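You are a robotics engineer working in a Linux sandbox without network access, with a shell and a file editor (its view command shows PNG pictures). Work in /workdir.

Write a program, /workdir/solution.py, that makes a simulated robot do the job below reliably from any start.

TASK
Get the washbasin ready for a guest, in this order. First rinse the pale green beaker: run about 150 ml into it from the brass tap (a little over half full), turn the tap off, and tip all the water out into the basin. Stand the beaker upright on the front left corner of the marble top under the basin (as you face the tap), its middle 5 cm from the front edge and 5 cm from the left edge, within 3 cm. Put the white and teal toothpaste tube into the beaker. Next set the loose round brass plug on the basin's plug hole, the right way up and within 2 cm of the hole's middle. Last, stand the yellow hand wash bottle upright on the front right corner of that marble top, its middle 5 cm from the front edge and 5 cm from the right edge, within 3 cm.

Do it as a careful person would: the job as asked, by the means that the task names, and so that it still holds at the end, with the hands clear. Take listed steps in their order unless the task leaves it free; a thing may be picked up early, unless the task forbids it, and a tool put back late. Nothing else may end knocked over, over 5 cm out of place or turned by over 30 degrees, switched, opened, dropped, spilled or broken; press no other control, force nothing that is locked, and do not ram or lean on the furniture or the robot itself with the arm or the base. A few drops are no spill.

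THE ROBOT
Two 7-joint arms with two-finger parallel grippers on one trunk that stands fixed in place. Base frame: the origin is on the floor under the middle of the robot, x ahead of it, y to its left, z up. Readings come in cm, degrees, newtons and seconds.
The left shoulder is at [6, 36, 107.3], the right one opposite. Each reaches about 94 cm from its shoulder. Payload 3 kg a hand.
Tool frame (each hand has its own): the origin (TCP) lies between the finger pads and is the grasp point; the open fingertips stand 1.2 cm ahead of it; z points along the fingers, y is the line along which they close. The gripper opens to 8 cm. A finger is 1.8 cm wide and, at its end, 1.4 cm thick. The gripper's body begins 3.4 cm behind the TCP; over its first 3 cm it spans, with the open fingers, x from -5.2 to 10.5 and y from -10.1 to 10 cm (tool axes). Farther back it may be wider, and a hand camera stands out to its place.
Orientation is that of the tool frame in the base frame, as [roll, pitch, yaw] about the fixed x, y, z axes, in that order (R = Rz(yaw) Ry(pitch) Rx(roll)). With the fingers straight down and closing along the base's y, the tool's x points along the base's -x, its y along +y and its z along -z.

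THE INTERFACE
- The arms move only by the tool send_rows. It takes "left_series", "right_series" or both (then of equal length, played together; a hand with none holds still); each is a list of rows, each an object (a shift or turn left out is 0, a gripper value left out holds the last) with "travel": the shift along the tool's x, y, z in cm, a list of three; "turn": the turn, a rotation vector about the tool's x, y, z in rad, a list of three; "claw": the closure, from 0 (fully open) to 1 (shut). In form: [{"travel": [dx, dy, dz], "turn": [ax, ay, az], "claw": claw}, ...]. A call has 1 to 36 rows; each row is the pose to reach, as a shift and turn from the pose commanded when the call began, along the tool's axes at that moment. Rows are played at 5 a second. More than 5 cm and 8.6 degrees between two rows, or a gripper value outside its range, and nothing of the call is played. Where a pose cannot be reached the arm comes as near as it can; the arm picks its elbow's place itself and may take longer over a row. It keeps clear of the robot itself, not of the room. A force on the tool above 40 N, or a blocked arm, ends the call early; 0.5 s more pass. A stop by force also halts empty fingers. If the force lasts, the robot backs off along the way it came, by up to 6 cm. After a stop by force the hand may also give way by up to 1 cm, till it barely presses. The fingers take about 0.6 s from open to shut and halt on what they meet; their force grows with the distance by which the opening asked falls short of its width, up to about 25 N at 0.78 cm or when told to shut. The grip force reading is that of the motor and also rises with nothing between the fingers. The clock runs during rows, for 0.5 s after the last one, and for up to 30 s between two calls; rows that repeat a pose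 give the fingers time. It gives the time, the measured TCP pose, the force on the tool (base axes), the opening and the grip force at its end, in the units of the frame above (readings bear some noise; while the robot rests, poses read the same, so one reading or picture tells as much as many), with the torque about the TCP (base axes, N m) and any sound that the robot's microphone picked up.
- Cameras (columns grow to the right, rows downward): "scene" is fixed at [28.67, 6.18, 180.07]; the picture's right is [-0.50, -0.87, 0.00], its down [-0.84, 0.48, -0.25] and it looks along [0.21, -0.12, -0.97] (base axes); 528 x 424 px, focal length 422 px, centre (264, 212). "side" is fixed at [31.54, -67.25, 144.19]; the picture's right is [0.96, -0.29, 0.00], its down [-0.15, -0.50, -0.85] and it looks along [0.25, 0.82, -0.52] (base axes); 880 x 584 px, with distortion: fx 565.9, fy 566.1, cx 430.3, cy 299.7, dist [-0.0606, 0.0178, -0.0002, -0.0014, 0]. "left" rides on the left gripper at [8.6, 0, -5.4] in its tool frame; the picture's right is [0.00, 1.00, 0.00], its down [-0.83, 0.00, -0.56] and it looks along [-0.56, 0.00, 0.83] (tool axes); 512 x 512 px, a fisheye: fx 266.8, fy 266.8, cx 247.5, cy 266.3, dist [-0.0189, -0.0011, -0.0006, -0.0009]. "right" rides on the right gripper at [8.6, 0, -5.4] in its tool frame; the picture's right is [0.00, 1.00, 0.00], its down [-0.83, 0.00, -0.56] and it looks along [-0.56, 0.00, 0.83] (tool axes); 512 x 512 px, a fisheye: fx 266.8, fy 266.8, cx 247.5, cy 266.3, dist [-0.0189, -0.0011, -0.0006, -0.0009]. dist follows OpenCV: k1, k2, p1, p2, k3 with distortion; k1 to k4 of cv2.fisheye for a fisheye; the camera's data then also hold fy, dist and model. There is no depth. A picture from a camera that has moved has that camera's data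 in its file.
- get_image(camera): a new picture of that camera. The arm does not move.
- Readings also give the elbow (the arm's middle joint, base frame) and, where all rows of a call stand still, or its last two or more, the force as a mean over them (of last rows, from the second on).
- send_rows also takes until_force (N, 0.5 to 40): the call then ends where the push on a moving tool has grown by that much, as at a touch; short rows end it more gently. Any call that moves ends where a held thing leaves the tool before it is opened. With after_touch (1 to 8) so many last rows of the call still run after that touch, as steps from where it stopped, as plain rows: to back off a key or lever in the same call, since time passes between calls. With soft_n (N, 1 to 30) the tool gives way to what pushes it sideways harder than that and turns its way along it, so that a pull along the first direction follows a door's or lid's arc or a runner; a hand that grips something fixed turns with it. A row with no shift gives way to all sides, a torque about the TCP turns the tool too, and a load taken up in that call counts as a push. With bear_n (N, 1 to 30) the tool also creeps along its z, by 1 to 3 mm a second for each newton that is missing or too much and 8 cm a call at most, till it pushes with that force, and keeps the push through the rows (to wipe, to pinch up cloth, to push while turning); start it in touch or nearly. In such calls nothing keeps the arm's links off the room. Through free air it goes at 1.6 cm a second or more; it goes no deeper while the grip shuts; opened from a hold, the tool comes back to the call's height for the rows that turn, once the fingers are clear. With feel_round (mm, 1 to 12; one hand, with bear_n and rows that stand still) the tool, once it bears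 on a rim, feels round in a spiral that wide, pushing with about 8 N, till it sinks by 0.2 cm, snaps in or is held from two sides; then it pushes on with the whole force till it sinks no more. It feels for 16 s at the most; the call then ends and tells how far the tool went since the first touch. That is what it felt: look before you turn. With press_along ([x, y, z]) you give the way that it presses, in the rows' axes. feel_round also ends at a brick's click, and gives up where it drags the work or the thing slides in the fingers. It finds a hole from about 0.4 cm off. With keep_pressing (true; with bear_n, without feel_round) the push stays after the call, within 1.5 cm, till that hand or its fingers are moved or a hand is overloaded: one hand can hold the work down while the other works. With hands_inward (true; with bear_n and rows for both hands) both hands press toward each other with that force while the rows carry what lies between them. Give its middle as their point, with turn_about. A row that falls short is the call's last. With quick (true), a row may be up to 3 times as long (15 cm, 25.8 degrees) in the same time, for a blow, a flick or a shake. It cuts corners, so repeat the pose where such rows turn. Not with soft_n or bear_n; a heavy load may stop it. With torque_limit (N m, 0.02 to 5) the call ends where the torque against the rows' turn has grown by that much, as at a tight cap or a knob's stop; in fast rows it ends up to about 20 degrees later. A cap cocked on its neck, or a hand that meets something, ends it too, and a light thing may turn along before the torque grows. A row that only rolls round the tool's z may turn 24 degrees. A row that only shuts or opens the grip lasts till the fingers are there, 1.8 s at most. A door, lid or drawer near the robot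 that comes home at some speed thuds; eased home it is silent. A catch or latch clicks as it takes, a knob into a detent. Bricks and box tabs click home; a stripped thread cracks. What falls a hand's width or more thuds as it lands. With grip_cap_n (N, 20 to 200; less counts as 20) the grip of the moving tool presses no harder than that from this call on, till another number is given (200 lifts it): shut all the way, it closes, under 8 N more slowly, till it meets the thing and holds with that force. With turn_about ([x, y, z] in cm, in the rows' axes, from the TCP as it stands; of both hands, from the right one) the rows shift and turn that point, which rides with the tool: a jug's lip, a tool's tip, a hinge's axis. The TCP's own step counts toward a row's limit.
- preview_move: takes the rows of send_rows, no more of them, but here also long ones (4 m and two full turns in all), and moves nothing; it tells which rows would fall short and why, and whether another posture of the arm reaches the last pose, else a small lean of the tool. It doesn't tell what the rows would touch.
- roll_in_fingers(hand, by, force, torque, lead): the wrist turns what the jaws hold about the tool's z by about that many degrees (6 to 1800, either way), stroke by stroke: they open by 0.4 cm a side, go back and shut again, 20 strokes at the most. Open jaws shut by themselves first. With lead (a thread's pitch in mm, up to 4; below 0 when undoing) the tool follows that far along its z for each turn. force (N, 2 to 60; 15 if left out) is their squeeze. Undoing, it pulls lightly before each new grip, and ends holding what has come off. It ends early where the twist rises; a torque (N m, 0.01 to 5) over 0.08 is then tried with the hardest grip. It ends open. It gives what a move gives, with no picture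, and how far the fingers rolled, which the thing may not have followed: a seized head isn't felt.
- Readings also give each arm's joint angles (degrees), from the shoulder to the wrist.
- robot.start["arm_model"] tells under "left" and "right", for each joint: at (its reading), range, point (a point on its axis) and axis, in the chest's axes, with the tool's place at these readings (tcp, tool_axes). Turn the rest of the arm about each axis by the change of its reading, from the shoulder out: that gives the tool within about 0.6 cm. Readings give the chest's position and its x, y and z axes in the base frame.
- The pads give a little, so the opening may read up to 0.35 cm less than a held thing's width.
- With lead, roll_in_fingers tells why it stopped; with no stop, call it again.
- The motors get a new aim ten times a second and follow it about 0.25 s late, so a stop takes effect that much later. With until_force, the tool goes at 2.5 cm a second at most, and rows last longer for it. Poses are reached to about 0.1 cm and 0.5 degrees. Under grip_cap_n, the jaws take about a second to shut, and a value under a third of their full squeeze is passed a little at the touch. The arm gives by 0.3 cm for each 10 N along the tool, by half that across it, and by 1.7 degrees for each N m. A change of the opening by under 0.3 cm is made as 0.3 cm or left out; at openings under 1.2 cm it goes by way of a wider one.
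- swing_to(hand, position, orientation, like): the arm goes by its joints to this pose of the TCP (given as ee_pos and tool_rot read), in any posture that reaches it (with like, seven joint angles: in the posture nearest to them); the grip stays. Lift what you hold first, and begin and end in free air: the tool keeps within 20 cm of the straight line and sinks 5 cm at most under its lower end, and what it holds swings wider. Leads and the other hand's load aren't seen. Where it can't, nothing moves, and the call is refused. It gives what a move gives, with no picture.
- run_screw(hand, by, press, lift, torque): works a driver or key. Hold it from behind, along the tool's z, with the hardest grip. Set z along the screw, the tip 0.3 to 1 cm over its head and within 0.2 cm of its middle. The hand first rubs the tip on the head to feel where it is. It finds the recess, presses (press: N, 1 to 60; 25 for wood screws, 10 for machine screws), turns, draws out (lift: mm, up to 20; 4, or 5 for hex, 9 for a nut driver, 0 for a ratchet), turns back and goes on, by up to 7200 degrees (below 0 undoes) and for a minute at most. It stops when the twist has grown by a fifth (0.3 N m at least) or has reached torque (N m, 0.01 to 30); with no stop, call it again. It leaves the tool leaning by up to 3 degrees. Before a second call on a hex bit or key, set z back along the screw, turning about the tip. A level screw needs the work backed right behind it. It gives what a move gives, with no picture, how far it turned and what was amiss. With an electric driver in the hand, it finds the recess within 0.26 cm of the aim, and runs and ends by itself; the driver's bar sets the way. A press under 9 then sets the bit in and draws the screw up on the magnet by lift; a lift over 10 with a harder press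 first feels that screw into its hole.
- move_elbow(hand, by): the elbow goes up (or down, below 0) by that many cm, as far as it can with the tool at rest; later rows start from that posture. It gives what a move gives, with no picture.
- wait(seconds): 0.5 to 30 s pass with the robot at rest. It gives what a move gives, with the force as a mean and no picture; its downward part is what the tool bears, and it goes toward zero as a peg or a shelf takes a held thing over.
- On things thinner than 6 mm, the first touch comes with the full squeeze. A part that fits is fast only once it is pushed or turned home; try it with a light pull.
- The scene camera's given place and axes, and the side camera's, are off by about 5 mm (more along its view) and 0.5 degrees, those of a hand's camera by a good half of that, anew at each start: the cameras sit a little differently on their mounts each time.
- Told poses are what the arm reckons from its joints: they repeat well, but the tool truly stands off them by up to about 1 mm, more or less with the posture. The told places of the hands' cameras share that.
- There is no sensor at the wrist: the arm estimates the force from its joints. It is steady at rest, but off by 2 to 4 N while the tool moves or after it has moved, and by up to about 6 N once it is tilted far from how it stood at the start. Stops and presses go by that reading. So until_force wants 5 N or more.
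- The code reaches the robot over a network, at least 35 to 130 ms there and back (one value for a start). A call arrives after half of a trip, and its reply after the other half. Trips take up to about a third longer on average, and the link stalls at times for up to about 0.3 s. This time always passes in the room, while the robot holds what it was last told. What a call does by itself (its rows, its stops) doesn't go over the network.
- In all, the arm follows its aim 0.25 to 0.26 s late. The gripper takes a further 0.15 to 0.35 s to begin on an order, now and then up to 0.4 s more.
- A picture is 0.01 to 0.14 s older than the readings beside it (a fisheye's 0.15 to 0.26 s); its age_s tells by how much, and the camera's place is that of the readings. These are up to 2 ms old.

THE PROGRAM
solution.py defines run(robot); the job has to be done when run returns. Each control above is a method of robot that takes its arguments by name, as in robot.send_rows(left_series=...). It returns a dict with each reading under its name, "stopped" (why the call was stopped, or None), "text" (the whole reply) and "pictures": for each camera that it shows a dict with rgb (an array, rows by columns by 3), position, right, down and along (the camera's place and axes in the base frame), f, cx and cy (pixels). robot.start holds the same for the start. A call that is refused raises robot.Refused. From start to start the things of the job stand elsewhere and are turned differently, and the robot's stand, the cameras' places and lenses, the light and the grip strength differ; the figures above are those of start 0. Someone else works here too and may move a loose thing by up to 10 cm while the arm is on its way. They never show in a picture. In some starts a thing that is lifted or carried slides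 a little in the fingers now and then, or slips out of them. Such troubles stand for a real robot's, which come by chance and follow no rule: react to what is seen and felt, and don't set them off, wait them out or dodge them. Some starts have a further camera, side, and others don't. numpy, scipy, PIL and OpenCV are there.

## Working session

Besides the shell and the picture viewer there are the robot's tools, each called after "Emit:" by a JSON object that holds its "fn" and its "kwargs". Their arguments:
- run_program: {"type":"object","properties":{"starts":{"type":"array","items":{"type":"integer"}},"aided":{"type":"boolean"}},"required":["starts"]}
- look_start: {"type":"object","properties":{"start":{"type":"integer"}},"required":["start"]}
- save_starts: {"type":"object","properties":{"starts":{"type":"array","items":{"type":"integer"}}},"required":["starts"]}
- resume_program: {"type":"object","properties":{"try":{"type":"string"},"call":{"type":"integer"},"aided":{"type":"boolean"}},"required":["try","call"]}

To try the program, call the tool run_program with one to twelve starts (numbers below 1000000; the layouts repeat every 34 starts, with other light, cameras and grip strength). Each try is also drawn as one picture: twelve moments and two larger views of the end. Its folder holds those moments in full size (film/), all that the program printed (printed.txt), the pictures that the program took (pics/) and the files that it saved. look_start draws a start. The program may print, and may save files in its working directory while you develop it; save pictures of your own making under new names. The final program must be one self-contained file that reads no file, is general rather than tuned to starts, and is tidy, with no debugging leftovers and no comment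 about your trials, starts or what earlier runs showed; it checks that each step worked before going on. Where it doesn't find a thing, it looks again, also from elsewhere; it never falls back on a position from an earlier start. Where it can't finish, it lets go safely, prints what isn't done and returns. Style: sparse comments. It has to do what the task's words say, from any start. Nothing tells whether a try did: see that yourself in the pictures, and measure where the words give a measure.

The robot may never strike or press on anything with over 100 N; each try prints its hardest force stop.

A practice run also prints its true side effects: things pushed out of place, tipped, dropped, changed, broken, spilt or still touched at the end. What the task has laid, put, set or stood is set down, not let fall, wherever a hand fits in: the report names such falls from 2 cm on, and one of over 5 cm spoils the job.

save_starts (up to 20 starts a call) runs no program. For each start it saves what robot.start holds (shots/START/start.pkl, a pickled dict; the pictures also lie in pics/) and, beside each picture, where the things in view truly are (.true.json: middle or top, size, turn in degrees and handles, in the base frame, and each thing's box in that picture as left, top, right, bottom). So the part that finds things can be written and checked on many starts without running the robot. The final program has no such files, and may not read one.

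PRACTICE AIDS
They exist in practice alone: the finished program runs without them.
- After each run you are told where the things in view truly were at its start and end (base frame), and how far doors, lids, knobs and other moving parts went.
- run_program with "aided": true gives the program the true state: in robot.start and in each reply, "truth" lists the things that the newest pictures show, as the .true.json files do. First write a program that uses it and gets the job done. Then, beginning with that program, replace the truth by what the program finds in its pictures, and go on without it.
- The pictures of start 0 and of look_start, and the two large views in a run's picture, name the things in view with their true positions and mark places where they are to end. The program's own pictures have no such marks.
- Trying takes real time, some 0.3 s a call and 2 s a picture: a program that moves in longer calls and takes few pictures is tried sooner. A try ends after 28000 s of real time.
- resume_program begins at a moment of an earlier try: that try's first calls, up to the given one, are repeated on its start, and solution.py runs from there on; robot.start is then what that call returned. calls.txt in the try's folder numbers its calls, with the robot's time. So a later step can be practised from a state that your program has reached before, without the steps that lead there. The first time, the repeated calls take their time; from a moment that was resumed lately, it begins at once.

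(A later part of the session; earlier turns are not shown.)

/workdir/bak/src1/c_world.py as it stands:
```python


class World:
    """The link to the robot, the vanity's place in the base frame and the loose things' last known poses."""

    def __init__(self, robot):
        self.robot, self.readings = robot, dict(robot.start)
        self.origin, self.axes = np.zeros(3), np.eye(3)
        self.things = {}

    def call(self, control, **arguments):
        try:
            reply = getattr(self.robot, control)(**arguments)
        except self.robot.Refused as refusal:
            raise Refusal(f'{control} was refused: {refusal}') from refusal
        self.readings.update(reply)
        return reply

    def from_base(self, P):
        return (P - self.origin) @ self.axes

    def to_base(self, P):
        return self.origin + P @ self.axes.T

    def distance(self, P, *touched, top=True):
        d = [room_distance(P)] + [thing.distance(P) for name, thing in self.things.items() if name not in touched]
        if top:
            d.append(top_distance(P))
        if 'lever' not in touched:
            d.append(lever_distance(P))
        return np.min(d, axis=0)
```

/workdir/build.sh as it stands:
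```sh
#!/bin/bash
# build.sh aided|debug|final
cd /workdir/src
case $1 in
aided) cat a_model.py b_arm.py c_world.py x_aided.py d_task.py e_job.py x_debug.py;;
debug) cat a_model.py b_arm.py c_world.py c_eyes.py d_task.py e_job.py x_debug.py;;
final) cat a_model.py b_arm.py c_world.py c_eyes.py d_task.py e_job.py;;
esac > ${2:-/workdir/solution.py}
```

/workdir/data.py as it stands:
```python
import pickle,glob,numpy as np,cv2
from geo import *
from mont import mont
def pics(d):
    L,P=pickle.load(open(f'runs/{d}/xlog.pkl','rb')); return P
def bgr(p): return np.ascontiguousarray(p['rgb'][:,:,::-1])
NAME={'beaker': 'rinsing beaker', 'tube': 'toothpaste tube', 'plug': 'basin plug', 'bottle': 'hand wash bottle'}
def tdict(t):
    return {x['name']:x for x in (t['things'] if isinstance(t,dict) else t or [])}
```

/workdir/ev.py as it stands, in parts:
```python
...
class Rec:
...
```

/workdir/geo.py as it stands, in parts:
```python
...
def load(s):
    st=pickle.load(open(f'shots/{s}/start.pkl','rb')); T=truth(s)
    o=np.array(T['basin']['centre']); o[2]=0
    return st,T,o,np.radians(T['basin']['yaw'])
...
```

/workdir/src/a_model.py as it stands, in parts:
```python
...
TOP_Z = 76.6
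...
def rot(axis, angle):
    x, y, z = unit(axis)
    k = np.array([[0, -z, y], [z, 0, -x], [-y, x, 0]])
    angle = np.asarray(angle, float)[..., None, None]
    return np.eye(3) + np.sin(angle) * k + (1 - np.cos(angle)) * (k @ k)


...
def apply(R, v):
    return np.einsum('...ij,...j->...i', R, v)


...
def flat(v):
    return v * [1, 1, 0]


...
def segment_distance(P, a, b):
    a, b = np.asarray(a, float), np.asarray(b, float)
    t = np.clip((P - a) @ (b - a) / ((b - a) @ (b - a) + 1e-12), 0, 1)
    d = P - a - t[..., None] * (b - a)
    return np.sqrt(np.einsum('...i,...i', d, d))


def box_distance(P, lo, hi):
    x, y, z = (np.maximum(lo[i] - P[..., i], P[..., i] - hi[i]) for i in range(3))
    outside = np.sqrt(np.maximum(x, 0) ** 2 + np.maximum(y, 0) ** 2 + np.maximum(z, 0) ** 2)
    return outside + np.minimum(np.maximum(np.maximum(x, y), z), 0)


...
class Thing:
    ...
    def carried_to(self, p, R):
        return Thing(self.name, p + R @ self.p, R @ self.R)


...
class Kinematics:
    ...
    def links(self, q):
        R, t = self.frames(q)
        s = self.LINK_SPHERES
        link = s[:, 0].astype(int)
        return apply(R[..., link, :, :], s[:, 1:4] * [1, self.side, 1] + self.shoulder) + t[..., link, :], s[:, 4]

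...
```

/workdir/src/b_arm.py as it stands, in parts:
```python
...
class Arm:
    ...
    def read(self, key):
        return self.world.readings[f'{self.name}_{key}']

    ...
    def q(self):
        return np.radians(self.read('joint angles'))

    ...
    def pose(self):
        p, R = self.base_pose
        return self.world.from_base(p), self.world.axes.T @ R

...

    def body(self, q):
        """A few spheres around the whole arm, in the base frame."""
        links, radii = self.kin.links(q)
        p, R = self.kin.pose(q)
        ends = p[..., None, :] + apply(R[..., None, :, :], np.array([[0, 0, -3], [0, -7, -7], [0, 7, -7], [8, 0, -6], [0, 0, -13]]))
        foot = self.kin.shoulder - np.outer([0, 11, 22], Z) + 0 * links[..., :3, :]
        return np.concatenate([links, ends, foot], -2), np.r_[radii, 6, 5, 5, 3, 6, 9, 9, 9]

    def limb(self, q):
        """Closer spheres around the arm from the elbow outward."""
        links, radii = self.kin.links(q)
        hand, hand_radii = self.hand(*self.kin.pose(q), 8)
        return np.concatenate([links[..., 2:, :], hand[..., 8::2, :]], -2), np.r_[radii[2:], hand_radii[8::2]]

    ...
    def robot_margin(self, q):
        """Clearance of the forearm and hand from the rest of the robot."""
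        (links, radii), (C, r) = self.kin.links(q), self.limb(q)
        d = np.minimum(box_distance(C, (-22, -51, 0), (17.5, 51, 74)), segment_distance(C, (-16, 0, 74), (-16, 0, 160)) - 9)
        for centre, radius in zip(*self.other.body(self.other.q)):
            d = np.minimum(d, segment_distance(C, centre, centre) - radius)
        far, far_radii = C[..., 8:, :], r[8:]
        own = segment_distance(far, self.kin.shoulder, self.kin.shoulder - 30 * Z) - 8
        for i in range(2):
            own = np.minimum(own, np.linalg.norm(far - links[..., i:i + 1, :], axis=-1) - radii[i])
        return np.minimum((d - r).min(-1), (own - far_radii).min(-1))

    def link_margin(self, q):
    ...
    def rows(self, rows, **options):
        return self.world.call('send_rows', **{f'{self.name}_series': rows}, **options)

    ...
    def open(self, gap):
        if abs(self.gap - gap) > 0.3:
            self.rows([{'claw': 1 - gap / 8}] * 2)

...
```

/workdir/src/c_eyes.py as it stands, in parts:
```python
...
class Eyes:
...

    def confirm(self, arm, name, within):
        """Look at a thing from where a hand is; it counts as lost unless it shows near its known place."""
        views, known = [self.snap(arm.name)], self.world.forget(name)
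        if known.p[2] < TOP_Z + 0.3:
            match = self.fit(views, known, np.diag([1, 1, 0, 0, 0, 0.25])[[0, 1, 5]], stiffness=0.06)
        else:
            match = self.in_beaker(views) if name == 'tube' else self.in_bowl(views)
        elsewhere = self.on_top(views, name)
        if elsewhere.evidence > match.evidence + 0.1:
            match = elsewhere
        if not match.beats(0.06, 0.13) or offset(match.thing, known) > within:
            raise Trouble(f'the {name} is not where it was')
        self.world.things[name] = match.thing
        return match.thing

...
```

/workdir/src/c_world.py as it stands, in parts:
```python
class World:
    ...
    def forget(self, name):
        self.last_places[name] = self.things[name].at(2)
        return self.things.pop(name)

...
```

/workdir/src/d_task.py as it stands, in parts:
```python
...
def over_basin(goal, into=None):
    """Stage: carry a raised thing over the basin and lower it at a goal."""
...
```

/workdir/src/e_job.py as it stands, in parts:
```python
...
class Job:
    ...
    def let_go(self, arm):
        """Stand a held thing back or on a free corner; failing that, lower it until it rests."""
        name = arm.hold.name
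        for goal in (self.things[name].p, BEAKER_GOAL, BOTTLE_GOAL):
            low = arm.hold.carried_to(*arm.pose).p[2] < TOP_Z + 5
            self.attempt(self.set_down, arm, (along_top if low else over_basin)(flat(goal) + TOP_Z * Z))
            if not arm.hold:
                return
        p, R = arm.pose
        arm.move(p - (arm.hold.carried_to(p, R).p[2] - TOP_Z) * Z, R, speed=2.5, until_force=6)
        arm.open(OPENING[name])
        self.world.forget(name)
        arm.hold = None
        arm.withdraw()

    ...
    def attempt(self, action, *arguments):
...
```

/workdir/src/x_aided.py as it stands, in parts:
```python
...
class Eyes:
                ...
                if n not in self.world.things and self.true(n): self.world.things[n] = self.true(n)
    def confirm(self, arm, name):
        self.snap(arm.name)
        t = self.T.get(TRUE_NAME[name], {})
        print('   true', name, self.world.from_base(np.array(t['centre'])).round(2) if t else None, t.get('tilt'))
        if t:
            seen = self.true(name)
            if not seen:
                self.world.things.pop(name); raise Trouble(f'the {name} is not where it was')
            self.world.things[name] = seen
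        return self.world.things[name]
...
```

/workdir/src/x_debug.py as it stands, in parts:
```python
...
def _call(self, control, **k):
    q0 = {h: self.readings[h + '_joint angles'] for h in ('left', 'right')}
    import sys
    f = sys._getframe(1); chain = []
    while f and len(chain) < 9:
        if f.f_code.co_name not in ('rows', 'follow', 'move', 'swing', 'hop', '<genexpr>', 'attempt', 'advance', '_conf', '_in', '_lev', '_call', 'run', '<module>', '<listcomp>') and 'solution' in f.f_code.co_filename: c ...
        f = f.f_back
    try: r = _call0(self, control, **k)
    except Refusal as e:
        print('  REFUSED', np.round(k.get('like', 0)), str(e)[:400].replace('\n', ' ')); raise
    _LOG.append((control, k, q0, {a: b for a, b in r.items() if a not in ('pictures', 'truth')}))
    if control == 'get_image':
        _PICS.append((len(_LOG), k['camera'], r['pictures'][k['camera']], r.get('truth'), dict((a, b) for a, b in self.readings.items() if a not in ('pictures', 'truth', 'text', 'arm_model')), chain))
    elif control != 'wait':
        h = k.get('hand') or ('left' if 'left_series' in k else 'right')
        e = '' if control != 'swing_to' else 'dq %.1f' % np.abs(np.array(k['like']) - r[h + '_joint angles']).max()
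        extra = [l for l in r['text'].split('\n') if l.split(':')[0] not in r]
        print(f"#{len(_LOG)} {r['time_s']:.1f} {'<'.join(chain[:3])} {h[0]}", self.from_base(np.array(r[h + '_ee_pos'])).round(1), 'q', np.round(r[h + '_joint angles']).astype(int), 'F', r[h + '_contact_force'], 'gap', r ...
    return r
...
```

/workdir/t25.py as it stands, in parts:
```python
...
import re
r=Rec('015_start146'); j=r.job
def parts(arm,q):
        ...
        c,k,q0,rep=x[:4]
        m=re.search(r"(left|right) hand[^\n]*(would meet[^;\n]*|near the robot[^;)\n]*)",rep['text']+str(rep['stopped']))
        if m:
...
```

```bash
cd /workdir && cat > t26.py <<'EOF'
from ev import *
r=Rec('015_start146'); j=r.job
rows=[]
for f in sorted(glob.glob('runs/01[345]*/xlog.pkl')+glob.glob('runs/009*/xlog.pkl')):
    L,P=pickle.load(open(f,'rb'))
    for i,x in enumerate(L):
        c,k,q0,rep=x[:4]
        if c not in('send_rows','swing_to'): continue
        h=k.get('hand') or ('left' if 'left_series' in k else 'right')
        j.world.readings.update(rep); arm=getattr(j,h); q=arm.q
        (links, radii), (C, rr) = arm.kin.links(q), arm.limb(q)
        box=S.box_distance(C,(-22,-51,0),(17.5,51,74))-rr; col=S.segment_distance(C,(-16,0,74),(-16,0,160))-9-rr
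        D,s=arm.other.body(arm.other.q); o=S.cdist(C,D)-rr[:,None]-s
        own=S.segment_distance(C[8:],arm.kin.shoulder,arm.kin.shoulder-30*S.Z)-8-rr[8:]
        bad='would meet' in rep['text'] or 'near the robot' in str(rep['stopped'])
        rows.append((f[5:-9],i+1,h[0],bad,box.min(),col.min(),o[:,20:].min(),o[:,:2].min(),o[:,2:20].min(),own.min(),col.argmin(),own.argmin()+8))
for n,name in enumerate(['box','col','otherfoot','otherupper','otherrest','own']):
    seen=set(); out=[]
    for x in sorted(rows,key=lambda x:x[4+n]):
        if (x[0],x[3]) in seen: continue
        seen.add((x[0],x[3])); out.append('%s%s#%d:%.1f%s'%(x[0].replace('start',''),x[2],x[1],x[4+n],'!' if x[3] else '')+('(%d)'%x[10] if name=='col' else '(%d)'%x[11] if name=='own' else ''))
        if len(out)>=9: break
    print(name,' '.join(out))
EOF
python3 t26.py
```

```text
box 013_9r#101:5.9 015_142r#80:6.0 013_25r#56:6.1 015_146r#161:6.1 009_2r#12:6.1 015_141r#100:6.1 015_145r#100:6.1 014_128r#105:6.5 013_24r#122:6.6
col 015_138l#78:2.1(2) 014_127r#30:2.7(11) 009_2l#27:3.5(2) 009_18r#81:4.1(2) 014_102r#11:4.4(2) 015_136r#11:4.4(2) 015_143r#12:4.4(2) 013_7r#11:4.5(2) 009_33l#7:4.5(13)
otherfoot 015_146r#54:0.4 015_147r#57:1.7 013_4r#37:1.8 015_140r#36:1.9 013_33r#31:2.5 009_4r#10:2.9 009_1r#106:4.7 014_118r#51:5.1 014_118r#52:5.1!
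otherupper 009_30r#8:6.2 013_9r#36:6.2 015_138l#202:6.3 009_4r#79:6.6 009_1r#106:6.8 015_145r#35:6.8 013_5r#96:7.0 014_118r#51:7.7 014_118r#52:7.7!
otherrest 015_138l#56:2.2 014_127l#53:2.3 013_33l#56:2.4 013_28l#67:2.6 015_142l#114:2.7 015_140l#70:2.9 013_4l#70:2.9 014_128l#69:3.0 013_5l#69:3.1
own 009_33l#13:1.8(25) 009_33l#15:3.6!(25) 013_16l#73:3.9(11) 013_16l#75:3.9!(11) 013_25l#30:4.6(25) 013_33l#79:5.2(11) 015_142r#42:5.9(8) 015_142r#40:5.9!(8) 009_2l#26:8.7(11)
```

```bash
cd /workdir && python3 - <<'EOF'
def sub(f,a,b,n=1):
    s=open(f).read(); assert s.count(a)>=1,(f,a); open(f,'w').write(s.replace(a,b,n))
B='src/b_arm.py'
sub(B,'''    def body(self, q):
        """A few spheres around the whole arm, in the base frame."""
        links, radii = self.kin.links(q)
        p, R = self.kin.pose(q)
        ends = p[..., None, :] + apply(R[..., None, :, :], np.array([[0, 0, -3], [0, -7, -7], [0, 7, -7], [8, 0, -6], [0, 0, -13]]))
        foot = self.kin.shoulder - np.outer([0, 11, 22], Z) + 0 * links[..., :3, :]
        return np.concatenate([links, ends, foot], -2), np.r_[radii, 6, 5, 5, 3, 6, 9, 9, 9]
''','''    def stump(self, q):
        """Spheres around the arm's foot and shoulder, in the base frame."""
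        spots = np.array([[0, 0, -22], [0, 0, -11], [0, -6.5, -1], [0, 6.5, -1]])
        return self.kin.shoulder + apply(rot(self.kin.axis[0], q[..., :1]), spots), np.array([9, 9, 8, 8])

    def body(self, q):
        """A few spheres around the whole arm."""
        (links, radii), (stump, stump_radii), (p, R) = self.kin.links(q), self.stump(q), self.kin.pose(q)
        spots = np.array([[0, 0, -3], [0, -7, -7], [0, 7, -7], [8, 0, -6], [0, 0, -13]])
        hand = p[..., None, :] + apply(R[..., None, :, :], spots)
        return np.concatenate([stump, links, hand], -2), np.r_[stump_radii, radii, 6, 5, 5, 3, 6]
''')
sub(B,'''        (links, radii), (C, r) = self.kin.links(q), self.limb(q)
        d = np.minimum(box_distance(C, (-22, -51, 0), (17.5, 51, 74)), segment_distance(C, (-16, 0, 74), (-16, 0, 160)) - 9)
        for centre, radius in zip(*self.other.body(self.other.q)):
            d = np.minimum(d, segment_distance(C, centre, centre) - radius)
        far, far_radii = C[..., 8:, :], r[8:]
        own = segment_distance(far, self.kin.shoulder, self.kin.shoulder - 30 * Z) - 8
        for i in range(2):
            own = np.minimum(own, np.linalg.norm(far - links[..., i:i + 1, :], axis=-1) - radii[i])
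        return np.minimum((d - r).min(-1), (own - far_radii).min(-1))
''','''        (C, r), (own, own_radii), (other, other_radii) = self.limb(q), self.body(q), self.other.body(self.other.q)
        trunk = np.minimum(box_distance(C, (-22, -51, 0), (17.5, 51, 74)), segment_distance(C, (-16, 0, 74), (-16, 0, 160)) - 9)
        apart = (cdist(C.reshape(-1, 3), other) - other_radii).min(1).reshape(trunk.shape)
        folded = np.linalg.norm(C[..., 8:, None, :] - own[..., None, :6, :], axis=-1) - own_radii[:6] - r[8:, None]
        return np.minimum((np.minimum(trunk, apart) - r).min(-1), folded.min((-1, -2)))
''')
EOF
cat > t26.py <<'EOF'
from ev import *
r=Rec('015_start146'); j=r.job
rows=[]
for f in sorted(glob.glob('runs/01[3-9]*/xlog.pkl')+glob.glob('runs/009*/xlog.pkl')):
    L,P=pickle.load(open(f,'rb'))
    for i,x in enumerate(L):
        c,k,q0,rep=x[:4]
        if c not in('send_rows','swing_to'): continue
        h=k.get('hand') or ('left' if 'left_series' in k else 'right')
        j.world.readings.update(rep); arm=getattr(j,h); q=arm.q
        C,rr=arm.limb(q); D,s=arm.other.body(arm.other.q); O,so=arm.body(q)
        o=S.cdist(C,D)-rr[:,None]-s; own=S.cdist(C[8:],O[:6])-rr[8:,None]-so[:6]
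        bad='would meet' in rep['text'] or 'near the robot' in str(rep['stopped'])
        rows.append((f[5:-9],i+1,h[0],bad,o[:,:2].min(),o[:,2:4].min(),own[:,:2].min(),own[:,2:4].min(),arm.robot_margin(q)))
for n,name in enumerate(['otherfoot','otherbulge','ownfoot','ownbulge','all']):
    seen=set(); out=[]
    for x in sorted(rows,key=lambda x:x[4+n]):
        if (x[0],x[3]) in seen: continue
        seen.add((x[0],x[3])); out.append('%s%s#%d:%.1f%s'%(x[0].replace('start',''),x[2],x[1],x[4+n],'!' if x[3] else ''))
        if len(out)>=12: break
    print(name,' '.join(out))
EOF
python3 t26.py
```

```text
otherfoot 015_146r#54:0.4 015_147r#57:1.7 013_4r#37:1.8 015_140r#36:1.9 013_33r#31:2.5 009_4r#10:2.9 009_1r#106:4.7 015_138l#201:5.4 014_118r#64:5.6 013_31r#36:5.8 013_18r#35:5.9 013_7r#33:5.9
otherbulge 015_146r#47:-0.1! 014_118r#51:0.2 014_118r#52:0.2! 015_147r#128:0.7 009_1r#128:1.1 013_24r#67:1.2 015_144r#65:1.4 013_9r#36:1.4 009_4r#79:1.4 015_145r#36:1.4 013_5r#96:1.4 015_146r#157:1.4
ownfoot 009_33l#13:2.2 009_33l#15:3.0! 013_16l#73:3.4 013_16l#93:3.6! 013_25l#30:4.0 015_142r#40:5.6! 015_142r#42:5.6 013_33l#79:8.7 009_2r#84:8.9 014_128r#31:9.3 015_138r#32:10.2 009_24l#28:11.5
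ownbulge 009_33l#13:-0.5 013_16l#75:-0.4! 013_16l#73:-0.2 009_33l#15:0.1! 013_25r#57:0.9 015_142r#42:1.1 015_142r#41:1.4! 013_33l#79:2.6 014_128r#31:2.9 009_2r#84:3.5 015_145r#175:3.9 009_24l#28:5.2
all 009_33l#13:-0.5 013_16l#75:-0.4! 013_16l#73:-0.2 015_146r#47:-0.1! 009_33l#15:0.1! 014_118r#51:0.2 014_118r#52:0.2! 015_146r#54:0.4 015_147r#128:0.7 013_25r#57:0.9 015_142r#42:1.1 009_1r#128:1.1
```

```bash
cd /workdir && python3 - <<'EOF'
def sub(f,a,b,n=1):
    s=open(f).read(); assert s.count(a)>=1,(f,a); open(f,'w').write(s.replace(a,b,n))
sub('src/b_arm.py',"np.array([9, 9, 8, 8])","np.array([9, 9, 8.5, 8.5])")
sub('src/x_aided.py',"def confirm(self, arm, name):","def confirm(self, arm, name, within):")
sub('src/x_aided.py',"self.world.things.pop(name);","self.world.forget(name);")
J='src/e_job.py'
sub(J,'''            low = arm.hold.carried_to(*arm.pose).p[2] < TOP_Z + 5
            self.attempt(self.set_down, arm, (along_top if low else over_basin)(flat(goal) + TOP_Z * Z))
            if not arm.hold:
                return
''','''            goal = flat(goal) + TOP_Z * Z
            if arm.hold:
                self.attempt(self.move_along_top, name, goal, [arm])
            if arm.hold:
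                self.attempt(self.move_over_rim, name, over_basin(goal))
        if not arm.hold:
            return
''')
EOF
time (python3 mock.py $(seq 0 2 33) > /tmp/o0 2>&1 & python3 mock.py $(seq 1 2 33) > /tmp/o1 2>&1; wait); cat /tmp/o0 /tmp/o1 | sort -n | cut -c1-260
```

```text
Still running in the background as job /tmp/bash_jobs.1000/e9a7af05cca3 (pid 5244).
```

```bash
cd /workdir && cat /tmp/o0 /tmp/o1 | sort -n | cut -c1-230
```

```text
0  66s calls 142 r0.55 r1.67 l0.78 r6.45 r6.45 r5.22 r5.08 r5.03 r4.33 l3.53 r2.18 r0.37 r1.10 r0.36 r0.30 r0.30 r0.20 r5.77 r5.05 r5.03 r5.02 r4.89 r2.52 r1.83 r1.02 r0.86 l0.64  
1  77s calls 160 r0.60 r2.30 l0.91 f r12.12 r15.99 l2.28 l1.50 l1.46 l0.45 r12.09 r11.00 r10.99 r8.84 r5.12 l3.43 r3.31 r1.49 r1.16 r0.38 r0.32 r0.32 r0.21 r6.31 r5.51 r5.49 r5.48 r5.16 r2.37 r2.01 r1.23 r1.04 l0.59  
2  79s calls 157 r0.72 r0.99 l1.17 r16.89 r30.52 r32.91 r16.89 r15.46 r15.03 r13.06 r12.52 l6.63 r3.73 r0.40 r1.03 r0.37 r0.29 r0.29 r0.19 r4.96 r4.26 r4.25 r4.20 r4.06 r2.80 r2.36 r2.35 r0.92 l1.17  
3  60s calls 143 r0.61 r0.70 l0.63 r9.29 r9.29 r7.92 r7.74 r6.22 r4.49 l4.00 r2.32 r0.51 r1.53 r0.73 r0.68 r0.50 r0.19 r6.43 r5.74 r5.73 r5.72 r5.22 r2.10 r1.94 r1.92 r1.31 l0.65  
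4  76s calls 171 r0.56 r1.79 l0.82 r17.72 r10.82 r9.39 l2.04 l1.26 l1.24 l0.24 r10.74 r9.65 r9.64 r7.57 r4.18 l3.38 r2.41 r0.58 r1.12 r0.40 r0.35 r0.34 r0.24 r12.11 f r11.21 r11.20 r10.48 r5.68 r1.39 r0.70 r0.69 r0.61 l0.66  
5  64s calls 152 r0.62 r0.82 l0.62 r9.66 r9.66 r8.50 r8.49 r7.95 r4.46 l3.70 r2.87 r1.05 r2.09 r1.18 r1.14 r0.77 r0.32 r7.50 r6.62 r6.60 r6.54 r7.21 r3.99 r2.95 r2.14 r1.97 l0.65  
6  84s calls 156 r0.69 r0.99 l1.17 r19.78 r30.56 r32.70 r19.78 r18.28 r18.20 r15.89 r15.39 l6.45 r4.58 r0.33 r0.99 r0.37 r0.29 r0.29 r0.19 r4.96 r4.27 r4.25 r4.20 r4.06 r2.80 r2.36 r2.35 r0.92 l1.17  
7  75s calls 159 r0.55 r1.67 l0.78 r14.64 r7.50 r7.09 l2.05 l1.27 l1.26 l0.25 r7.47 r6.34 r6.32 r5.89 r4.96 l3.39 r2.53 r0.36 r1.11 r0.36 r0.30 r0.30 r0.20 r5.70 r4.83 r4.80 r4.79 r4.47 r0.86 r0.42 r0.40 r0.39 l0.64  
8  78s calls 161 r0.60 r2.30 l0.93 f r12.15 r16.04 l2.28 l1.50 l1.46 l0.45 r12.11 r11.03 r11.02 r8.87 r5.14 l3.45 r3.32 r1.50 r1.16 r0.38 r0.32 r0.32 r0.21 r6.32 r5.52 r5.50 r5.50 r5.17 r2.35 r1.98 r1.12 r0.95 l0.59  
9  62s calls 150 r0.62 r0.82 l0.62 r13.48 r13.48 r12.16 r12.10 r10.00 r7.14 l3.88 r4.31 r2.51 r2.15 r1.18 r1.13 r0.77 r0.32 r7.48 r6.45 r6.41 r6.39 r4.88 r4.16 r3.37 r3.34 r2.84 l0.65  
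10  67s calls 154 r0.62 r0.79 l0.62 r11.37 r11.37 r9.85 r9.58 r8.94 r6.33 l3.85 r3.85 r2.04 r2.15 r1.19 r1.14 r0.77 r0.32 r8.49 r7.95 r7.94 r7.93 r5.94 r3.89 r3.52 r3.49 r2.98 l0.65  
11  79s calls 163 r0.60 r2.30 l0.92 f r12.11 r16.01 l2.28 l1.50 l1.46 l0.45 r12.08 r10.99 r10.98 r8.83 r5.12 l3.42 r3.30 r1.48 r1.16 r0.38 r0.32 r0.32 r0.21 r7.16 r6.31 r6.30 r6.03 r5.64 r1.14 r0.68 r0.67 r0.65 l0.59  
12  58s calls 145 r0.55 r1.67 l0.78 r10.80 r10.81 r8.99 r8.39 r6.68 r4.56 l3.42 r2.37 r0.44 r1.05 r0.36 r0.31 r0.30 r0.20 r5.89 r5.21 r5.19 r5.18 r4.77 r5.28 r4.47 r4.46 r2.31 l0.64  
13  62s calls 147 r0.55 r1.67 l0.78 r12.48 r12.48 r10.73 r10.47 r7.47 r4.16 l3.55 r2.20 r0.36 r1.06 r0.36 r0.31 r0.30 r0.20 r5.77 r5.06 r5.05 r5.04 r4.91 r1.65 r1.06 r0.82 r0.76 l0.64  
14  88s calls 157 r0.69 r0.99 l1.17 r27.45 r30.65 r32.92 r27.45 r24.76 r23.14 r21.09 r20.28 l10.91 r6.07 r1.21 r1.16 r0.36 r0.30 r0.29 r0.19 r5.89 r5.18 r5.17 r5.16 r5.07 r3.22 r2.56 r2.55 r1.55 l1.17  
15  78s calls 144 r0.60 r2.30 l0.95 r14.01 r12.13 r16.07 r14.01 r12.95 r12.94 r12.54 r7.02 l3.66 r4.85 r3.05 r1.13 r0.38 r0.32 r0.32 r0.21 r6.32 r5.51 r5.50 r5.49 r5.16 r4.65 r4.28 r4.26 r2.58 l0.59  
16  96s calls 162 r0.70 r1.81 l0.53 r24.72 r15.71 r17.24 l12.44 r8.18 r6.76 r6.62 r3.66 r15.52 r14.50 r14.25 r9.87 r8.62 l4.93 r4.50 r1.35 r1.75 r1.16 r1.10 r1.08 r0.85 r5.97 r5.31 r5.29 r5.05 r4.77 f l4.05 l2.57 l2.56 l1.47 l0.78
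17  69s calls 149 r0.60 r2.30 l0.93 r12.54 r12.54 r11.46 r11.45 r11.28 r5.94 l3.34 r3.87 r1.90 r1.11 r0.38 r0.33 r0.32 r0.22 r6.03 r5.06 r5.03 r5.00 r4.78 r1.67 r1.19 r0.80 r0.80 l0.59  
18  61s calls 143 r0.56 r2.34 l0.84 r12.14 r12.14 r10.43 r10.33 r7.74 r5.11 l4.02 r2.42 r0.61 r1.49 r0.56 r0.50 r0.50 r0.40 r6.61 r5.57 r5.54 r5.53 r5.29 r1.01 r0.59 r0.57 r0.56 l0.62  
19  71s calls 147 r0.60 r2.30 l0.93 r13.00 r13.00 r11.83 r11.75 r10.96 r7.44 l3.51 r4.65 r2.85 r1.23 r0.38 r0.32 r0.32 r0.21 r6.44 r5.50 r5.47 r5.41 r5.03 r1.56 r1.06 r1.05 r1.04 l0.59  
20  59s calls 160 r0.65 r0.78 l0.65 r10.54 r10.54 r9.37 r9.36 r8.77 r4.81 l3.62 r3.12 r1.26 r2.05 r1.19 r1.14 r0.78 r0.33 r9.88 r8.91 r8.91 r8.69 r7.14 r4.66 r2.97 r2.16 r1.99 l0.68  
21  75s calls 164 r0.60 r2.30 l0.92 f r12.13 r16.01 l2.28 l1.50 l1.46 l0.45 r12.10 r11.01 r11.00 r8.85 r5.13 l3.43 r3.31 r1.49 r1.16 r0.38 r0.32 r0.32 r0.21 r6.35 r5.54 r5.52 r5.50 r5.18 r1.87 r1.29 r0.81 r0.77 l0.59  
22  62s calls 146 r0.60 r2.30 l0.92 r10.41 r10.41 r9.10 r8.75 r8.58 r4.70 l3.42 r3.25 r1.42 r1.13 r0.38 r0.33 r0.32 r0.22 r6.29 r5.55 r5.54 r5.53 r5.18 r1.14 r0.69 r0.65 r0.64 l0.59  
23  53s calls 143 r0.61 r0.72 l0.64 r7.19 r7.19 r5.89 r5.87 r5.57 r4.80 l3.94 r2.49 r0.54 r1.56 r0.74 r0.68 r0.51 r0.20 r5.86 r5.07 r5.05 r5.04 r4.44 r5.56 r4.47 r4.45 r2.30 l0.65  
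24  75s calls 165 r0.60 r2.30 l0.91 f r12.11 r15.99 l2.68 l1.97 l1.95 l0.77 r12.07 r10.99 r10.97 r8.83 r5.11 l3.43 r3.30 r1.48 r1.17 r0.42 r0.36 r0.36 r0.30 r6.26 r5.54 r5.51 r5.51 r5.15 r1.34 r0.96 r0.93 r0.91 l0.59  
25  76s calls 153 r0.72 r0.99 l1.17 r27.56 r30.51 r32.94 r27.56 r24.86 r23.18 r21.11 r20.29 l10.81 r6.10 r1.18 r1.16 r0.36 r0.30 r0.29 r0.19 r4.92 r4.27 r4.25 r4.21 r4.07 r2.00 r1.17 r1.15 r0.66 l1.17  
26  89s calls 149 r0.72 r1.00 l1.16 r31.08 r30.60 r32.58 r31.08 r28.36 r26.81 r20.79 r17.70 l6.01 r9.55 r2.73 r1.22 r0.34 r0.29 r0.28 r0.23 r5.04 r4.27 r4.25 r4.20 r4.06 r2.22 r1.41 r1.40 r1.09 l1.17  
27  60s calls 131 r0.56 r2.35 l0.62 r6.74 r6.74 r5.50 r5.45 r5.35 r4.84 l3.77 r2.33 r0.51 r1.46 r0.56 r0.51 r0.50 r0.40 r6.38 r5.44 r5.42 r5.41 r5.31 r1.15 r0.85 r0.55 r0.47 l0.62  
28  55s calls 148 r0.70 r0.62 l0.90 r13.00 r13.00 r11.67 r11.25 r9.63 r9.46 l5.14 r3.09 r0.74 r0.81 r0.32 r0.25 r0.25 r0.17 r6.24 r5.35 r5.34 r4.91 r4.35 r2.57 r2.11 r2.03 r1.04 l0.68  
29  82s calls 168 r0.57 r0.82 l0.62 r26.41 r17.50 r20.24 l5.14 l4.41 l4.39 l2.90 r17.45 r16.16 r15.81 r13.48 r8.69 l3.40 r5.81 r3.99 r1.72 r0.89 r0.83 r0.59 r0.21 r7.45 r6.70 r6.68 r6.67 r5.81 r2.08 r1.62 r1.58 r1.57 l0.63  
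30  65s calls 165 r0.70 r1.81 l0.53 r24.44 r15.51 r17.05 l12.50 r8.21 r6.77 r6.62 r3.66 r15.32 r14.30 r14.05 r9.67 r8.43 l4.92 r4.49 r1.34 r1.76 r1.16 r1.10 r1.09 r0.86 r5.92 r5.26 r5.24 r5.03 r4.79 f l3.91 l2.43 l1.98 l1.39 l0.81
31  56s calls 142 r0.56 r2.35 l0.84 r12.14 r12.14 r10.44 r10.34 r7.74 r5.12 l4.02 r2.42 r0.61 r1.49 r0.56 r0.50 r0.50 r0.40 r6.58 r5.63 r5.60 r5.58 r5.34 r1.50 r1.36 r1.34 r0.81 l0.62  
33  60s calls 151 r0.79 r0.73 l1.23 r25.17 r23.44 r28.82 r25.17 r24.09 r23.65 r16.66 r13.35 l5.84 r5.22 r1.72 r2.00 r1.31 r1.24 r1.24 r0.77 r5.50 r5.00 r4.99 r4.90 r4.50 r2.80 r2.55 r2.53 r0.99 l1.09  
```

```bash
cd /workdir && grep '^32 ' /tmp/o0 | cut -c1-200; ./build.sh debug
```

```text
32  45s calls 140 r0.56 r2.35 l0.62 r6.46 r6.46 r5.34 r5.33 r4.90 r4.13 l3.42 r2.21 r0.38 r1.47 r0.57 r0.51 r0.51 r0.41 r6.09 r5.37 r5.36 r5.33 r5.05 r1.32 r0.64 r0.56 r0.53 l0.62  
```

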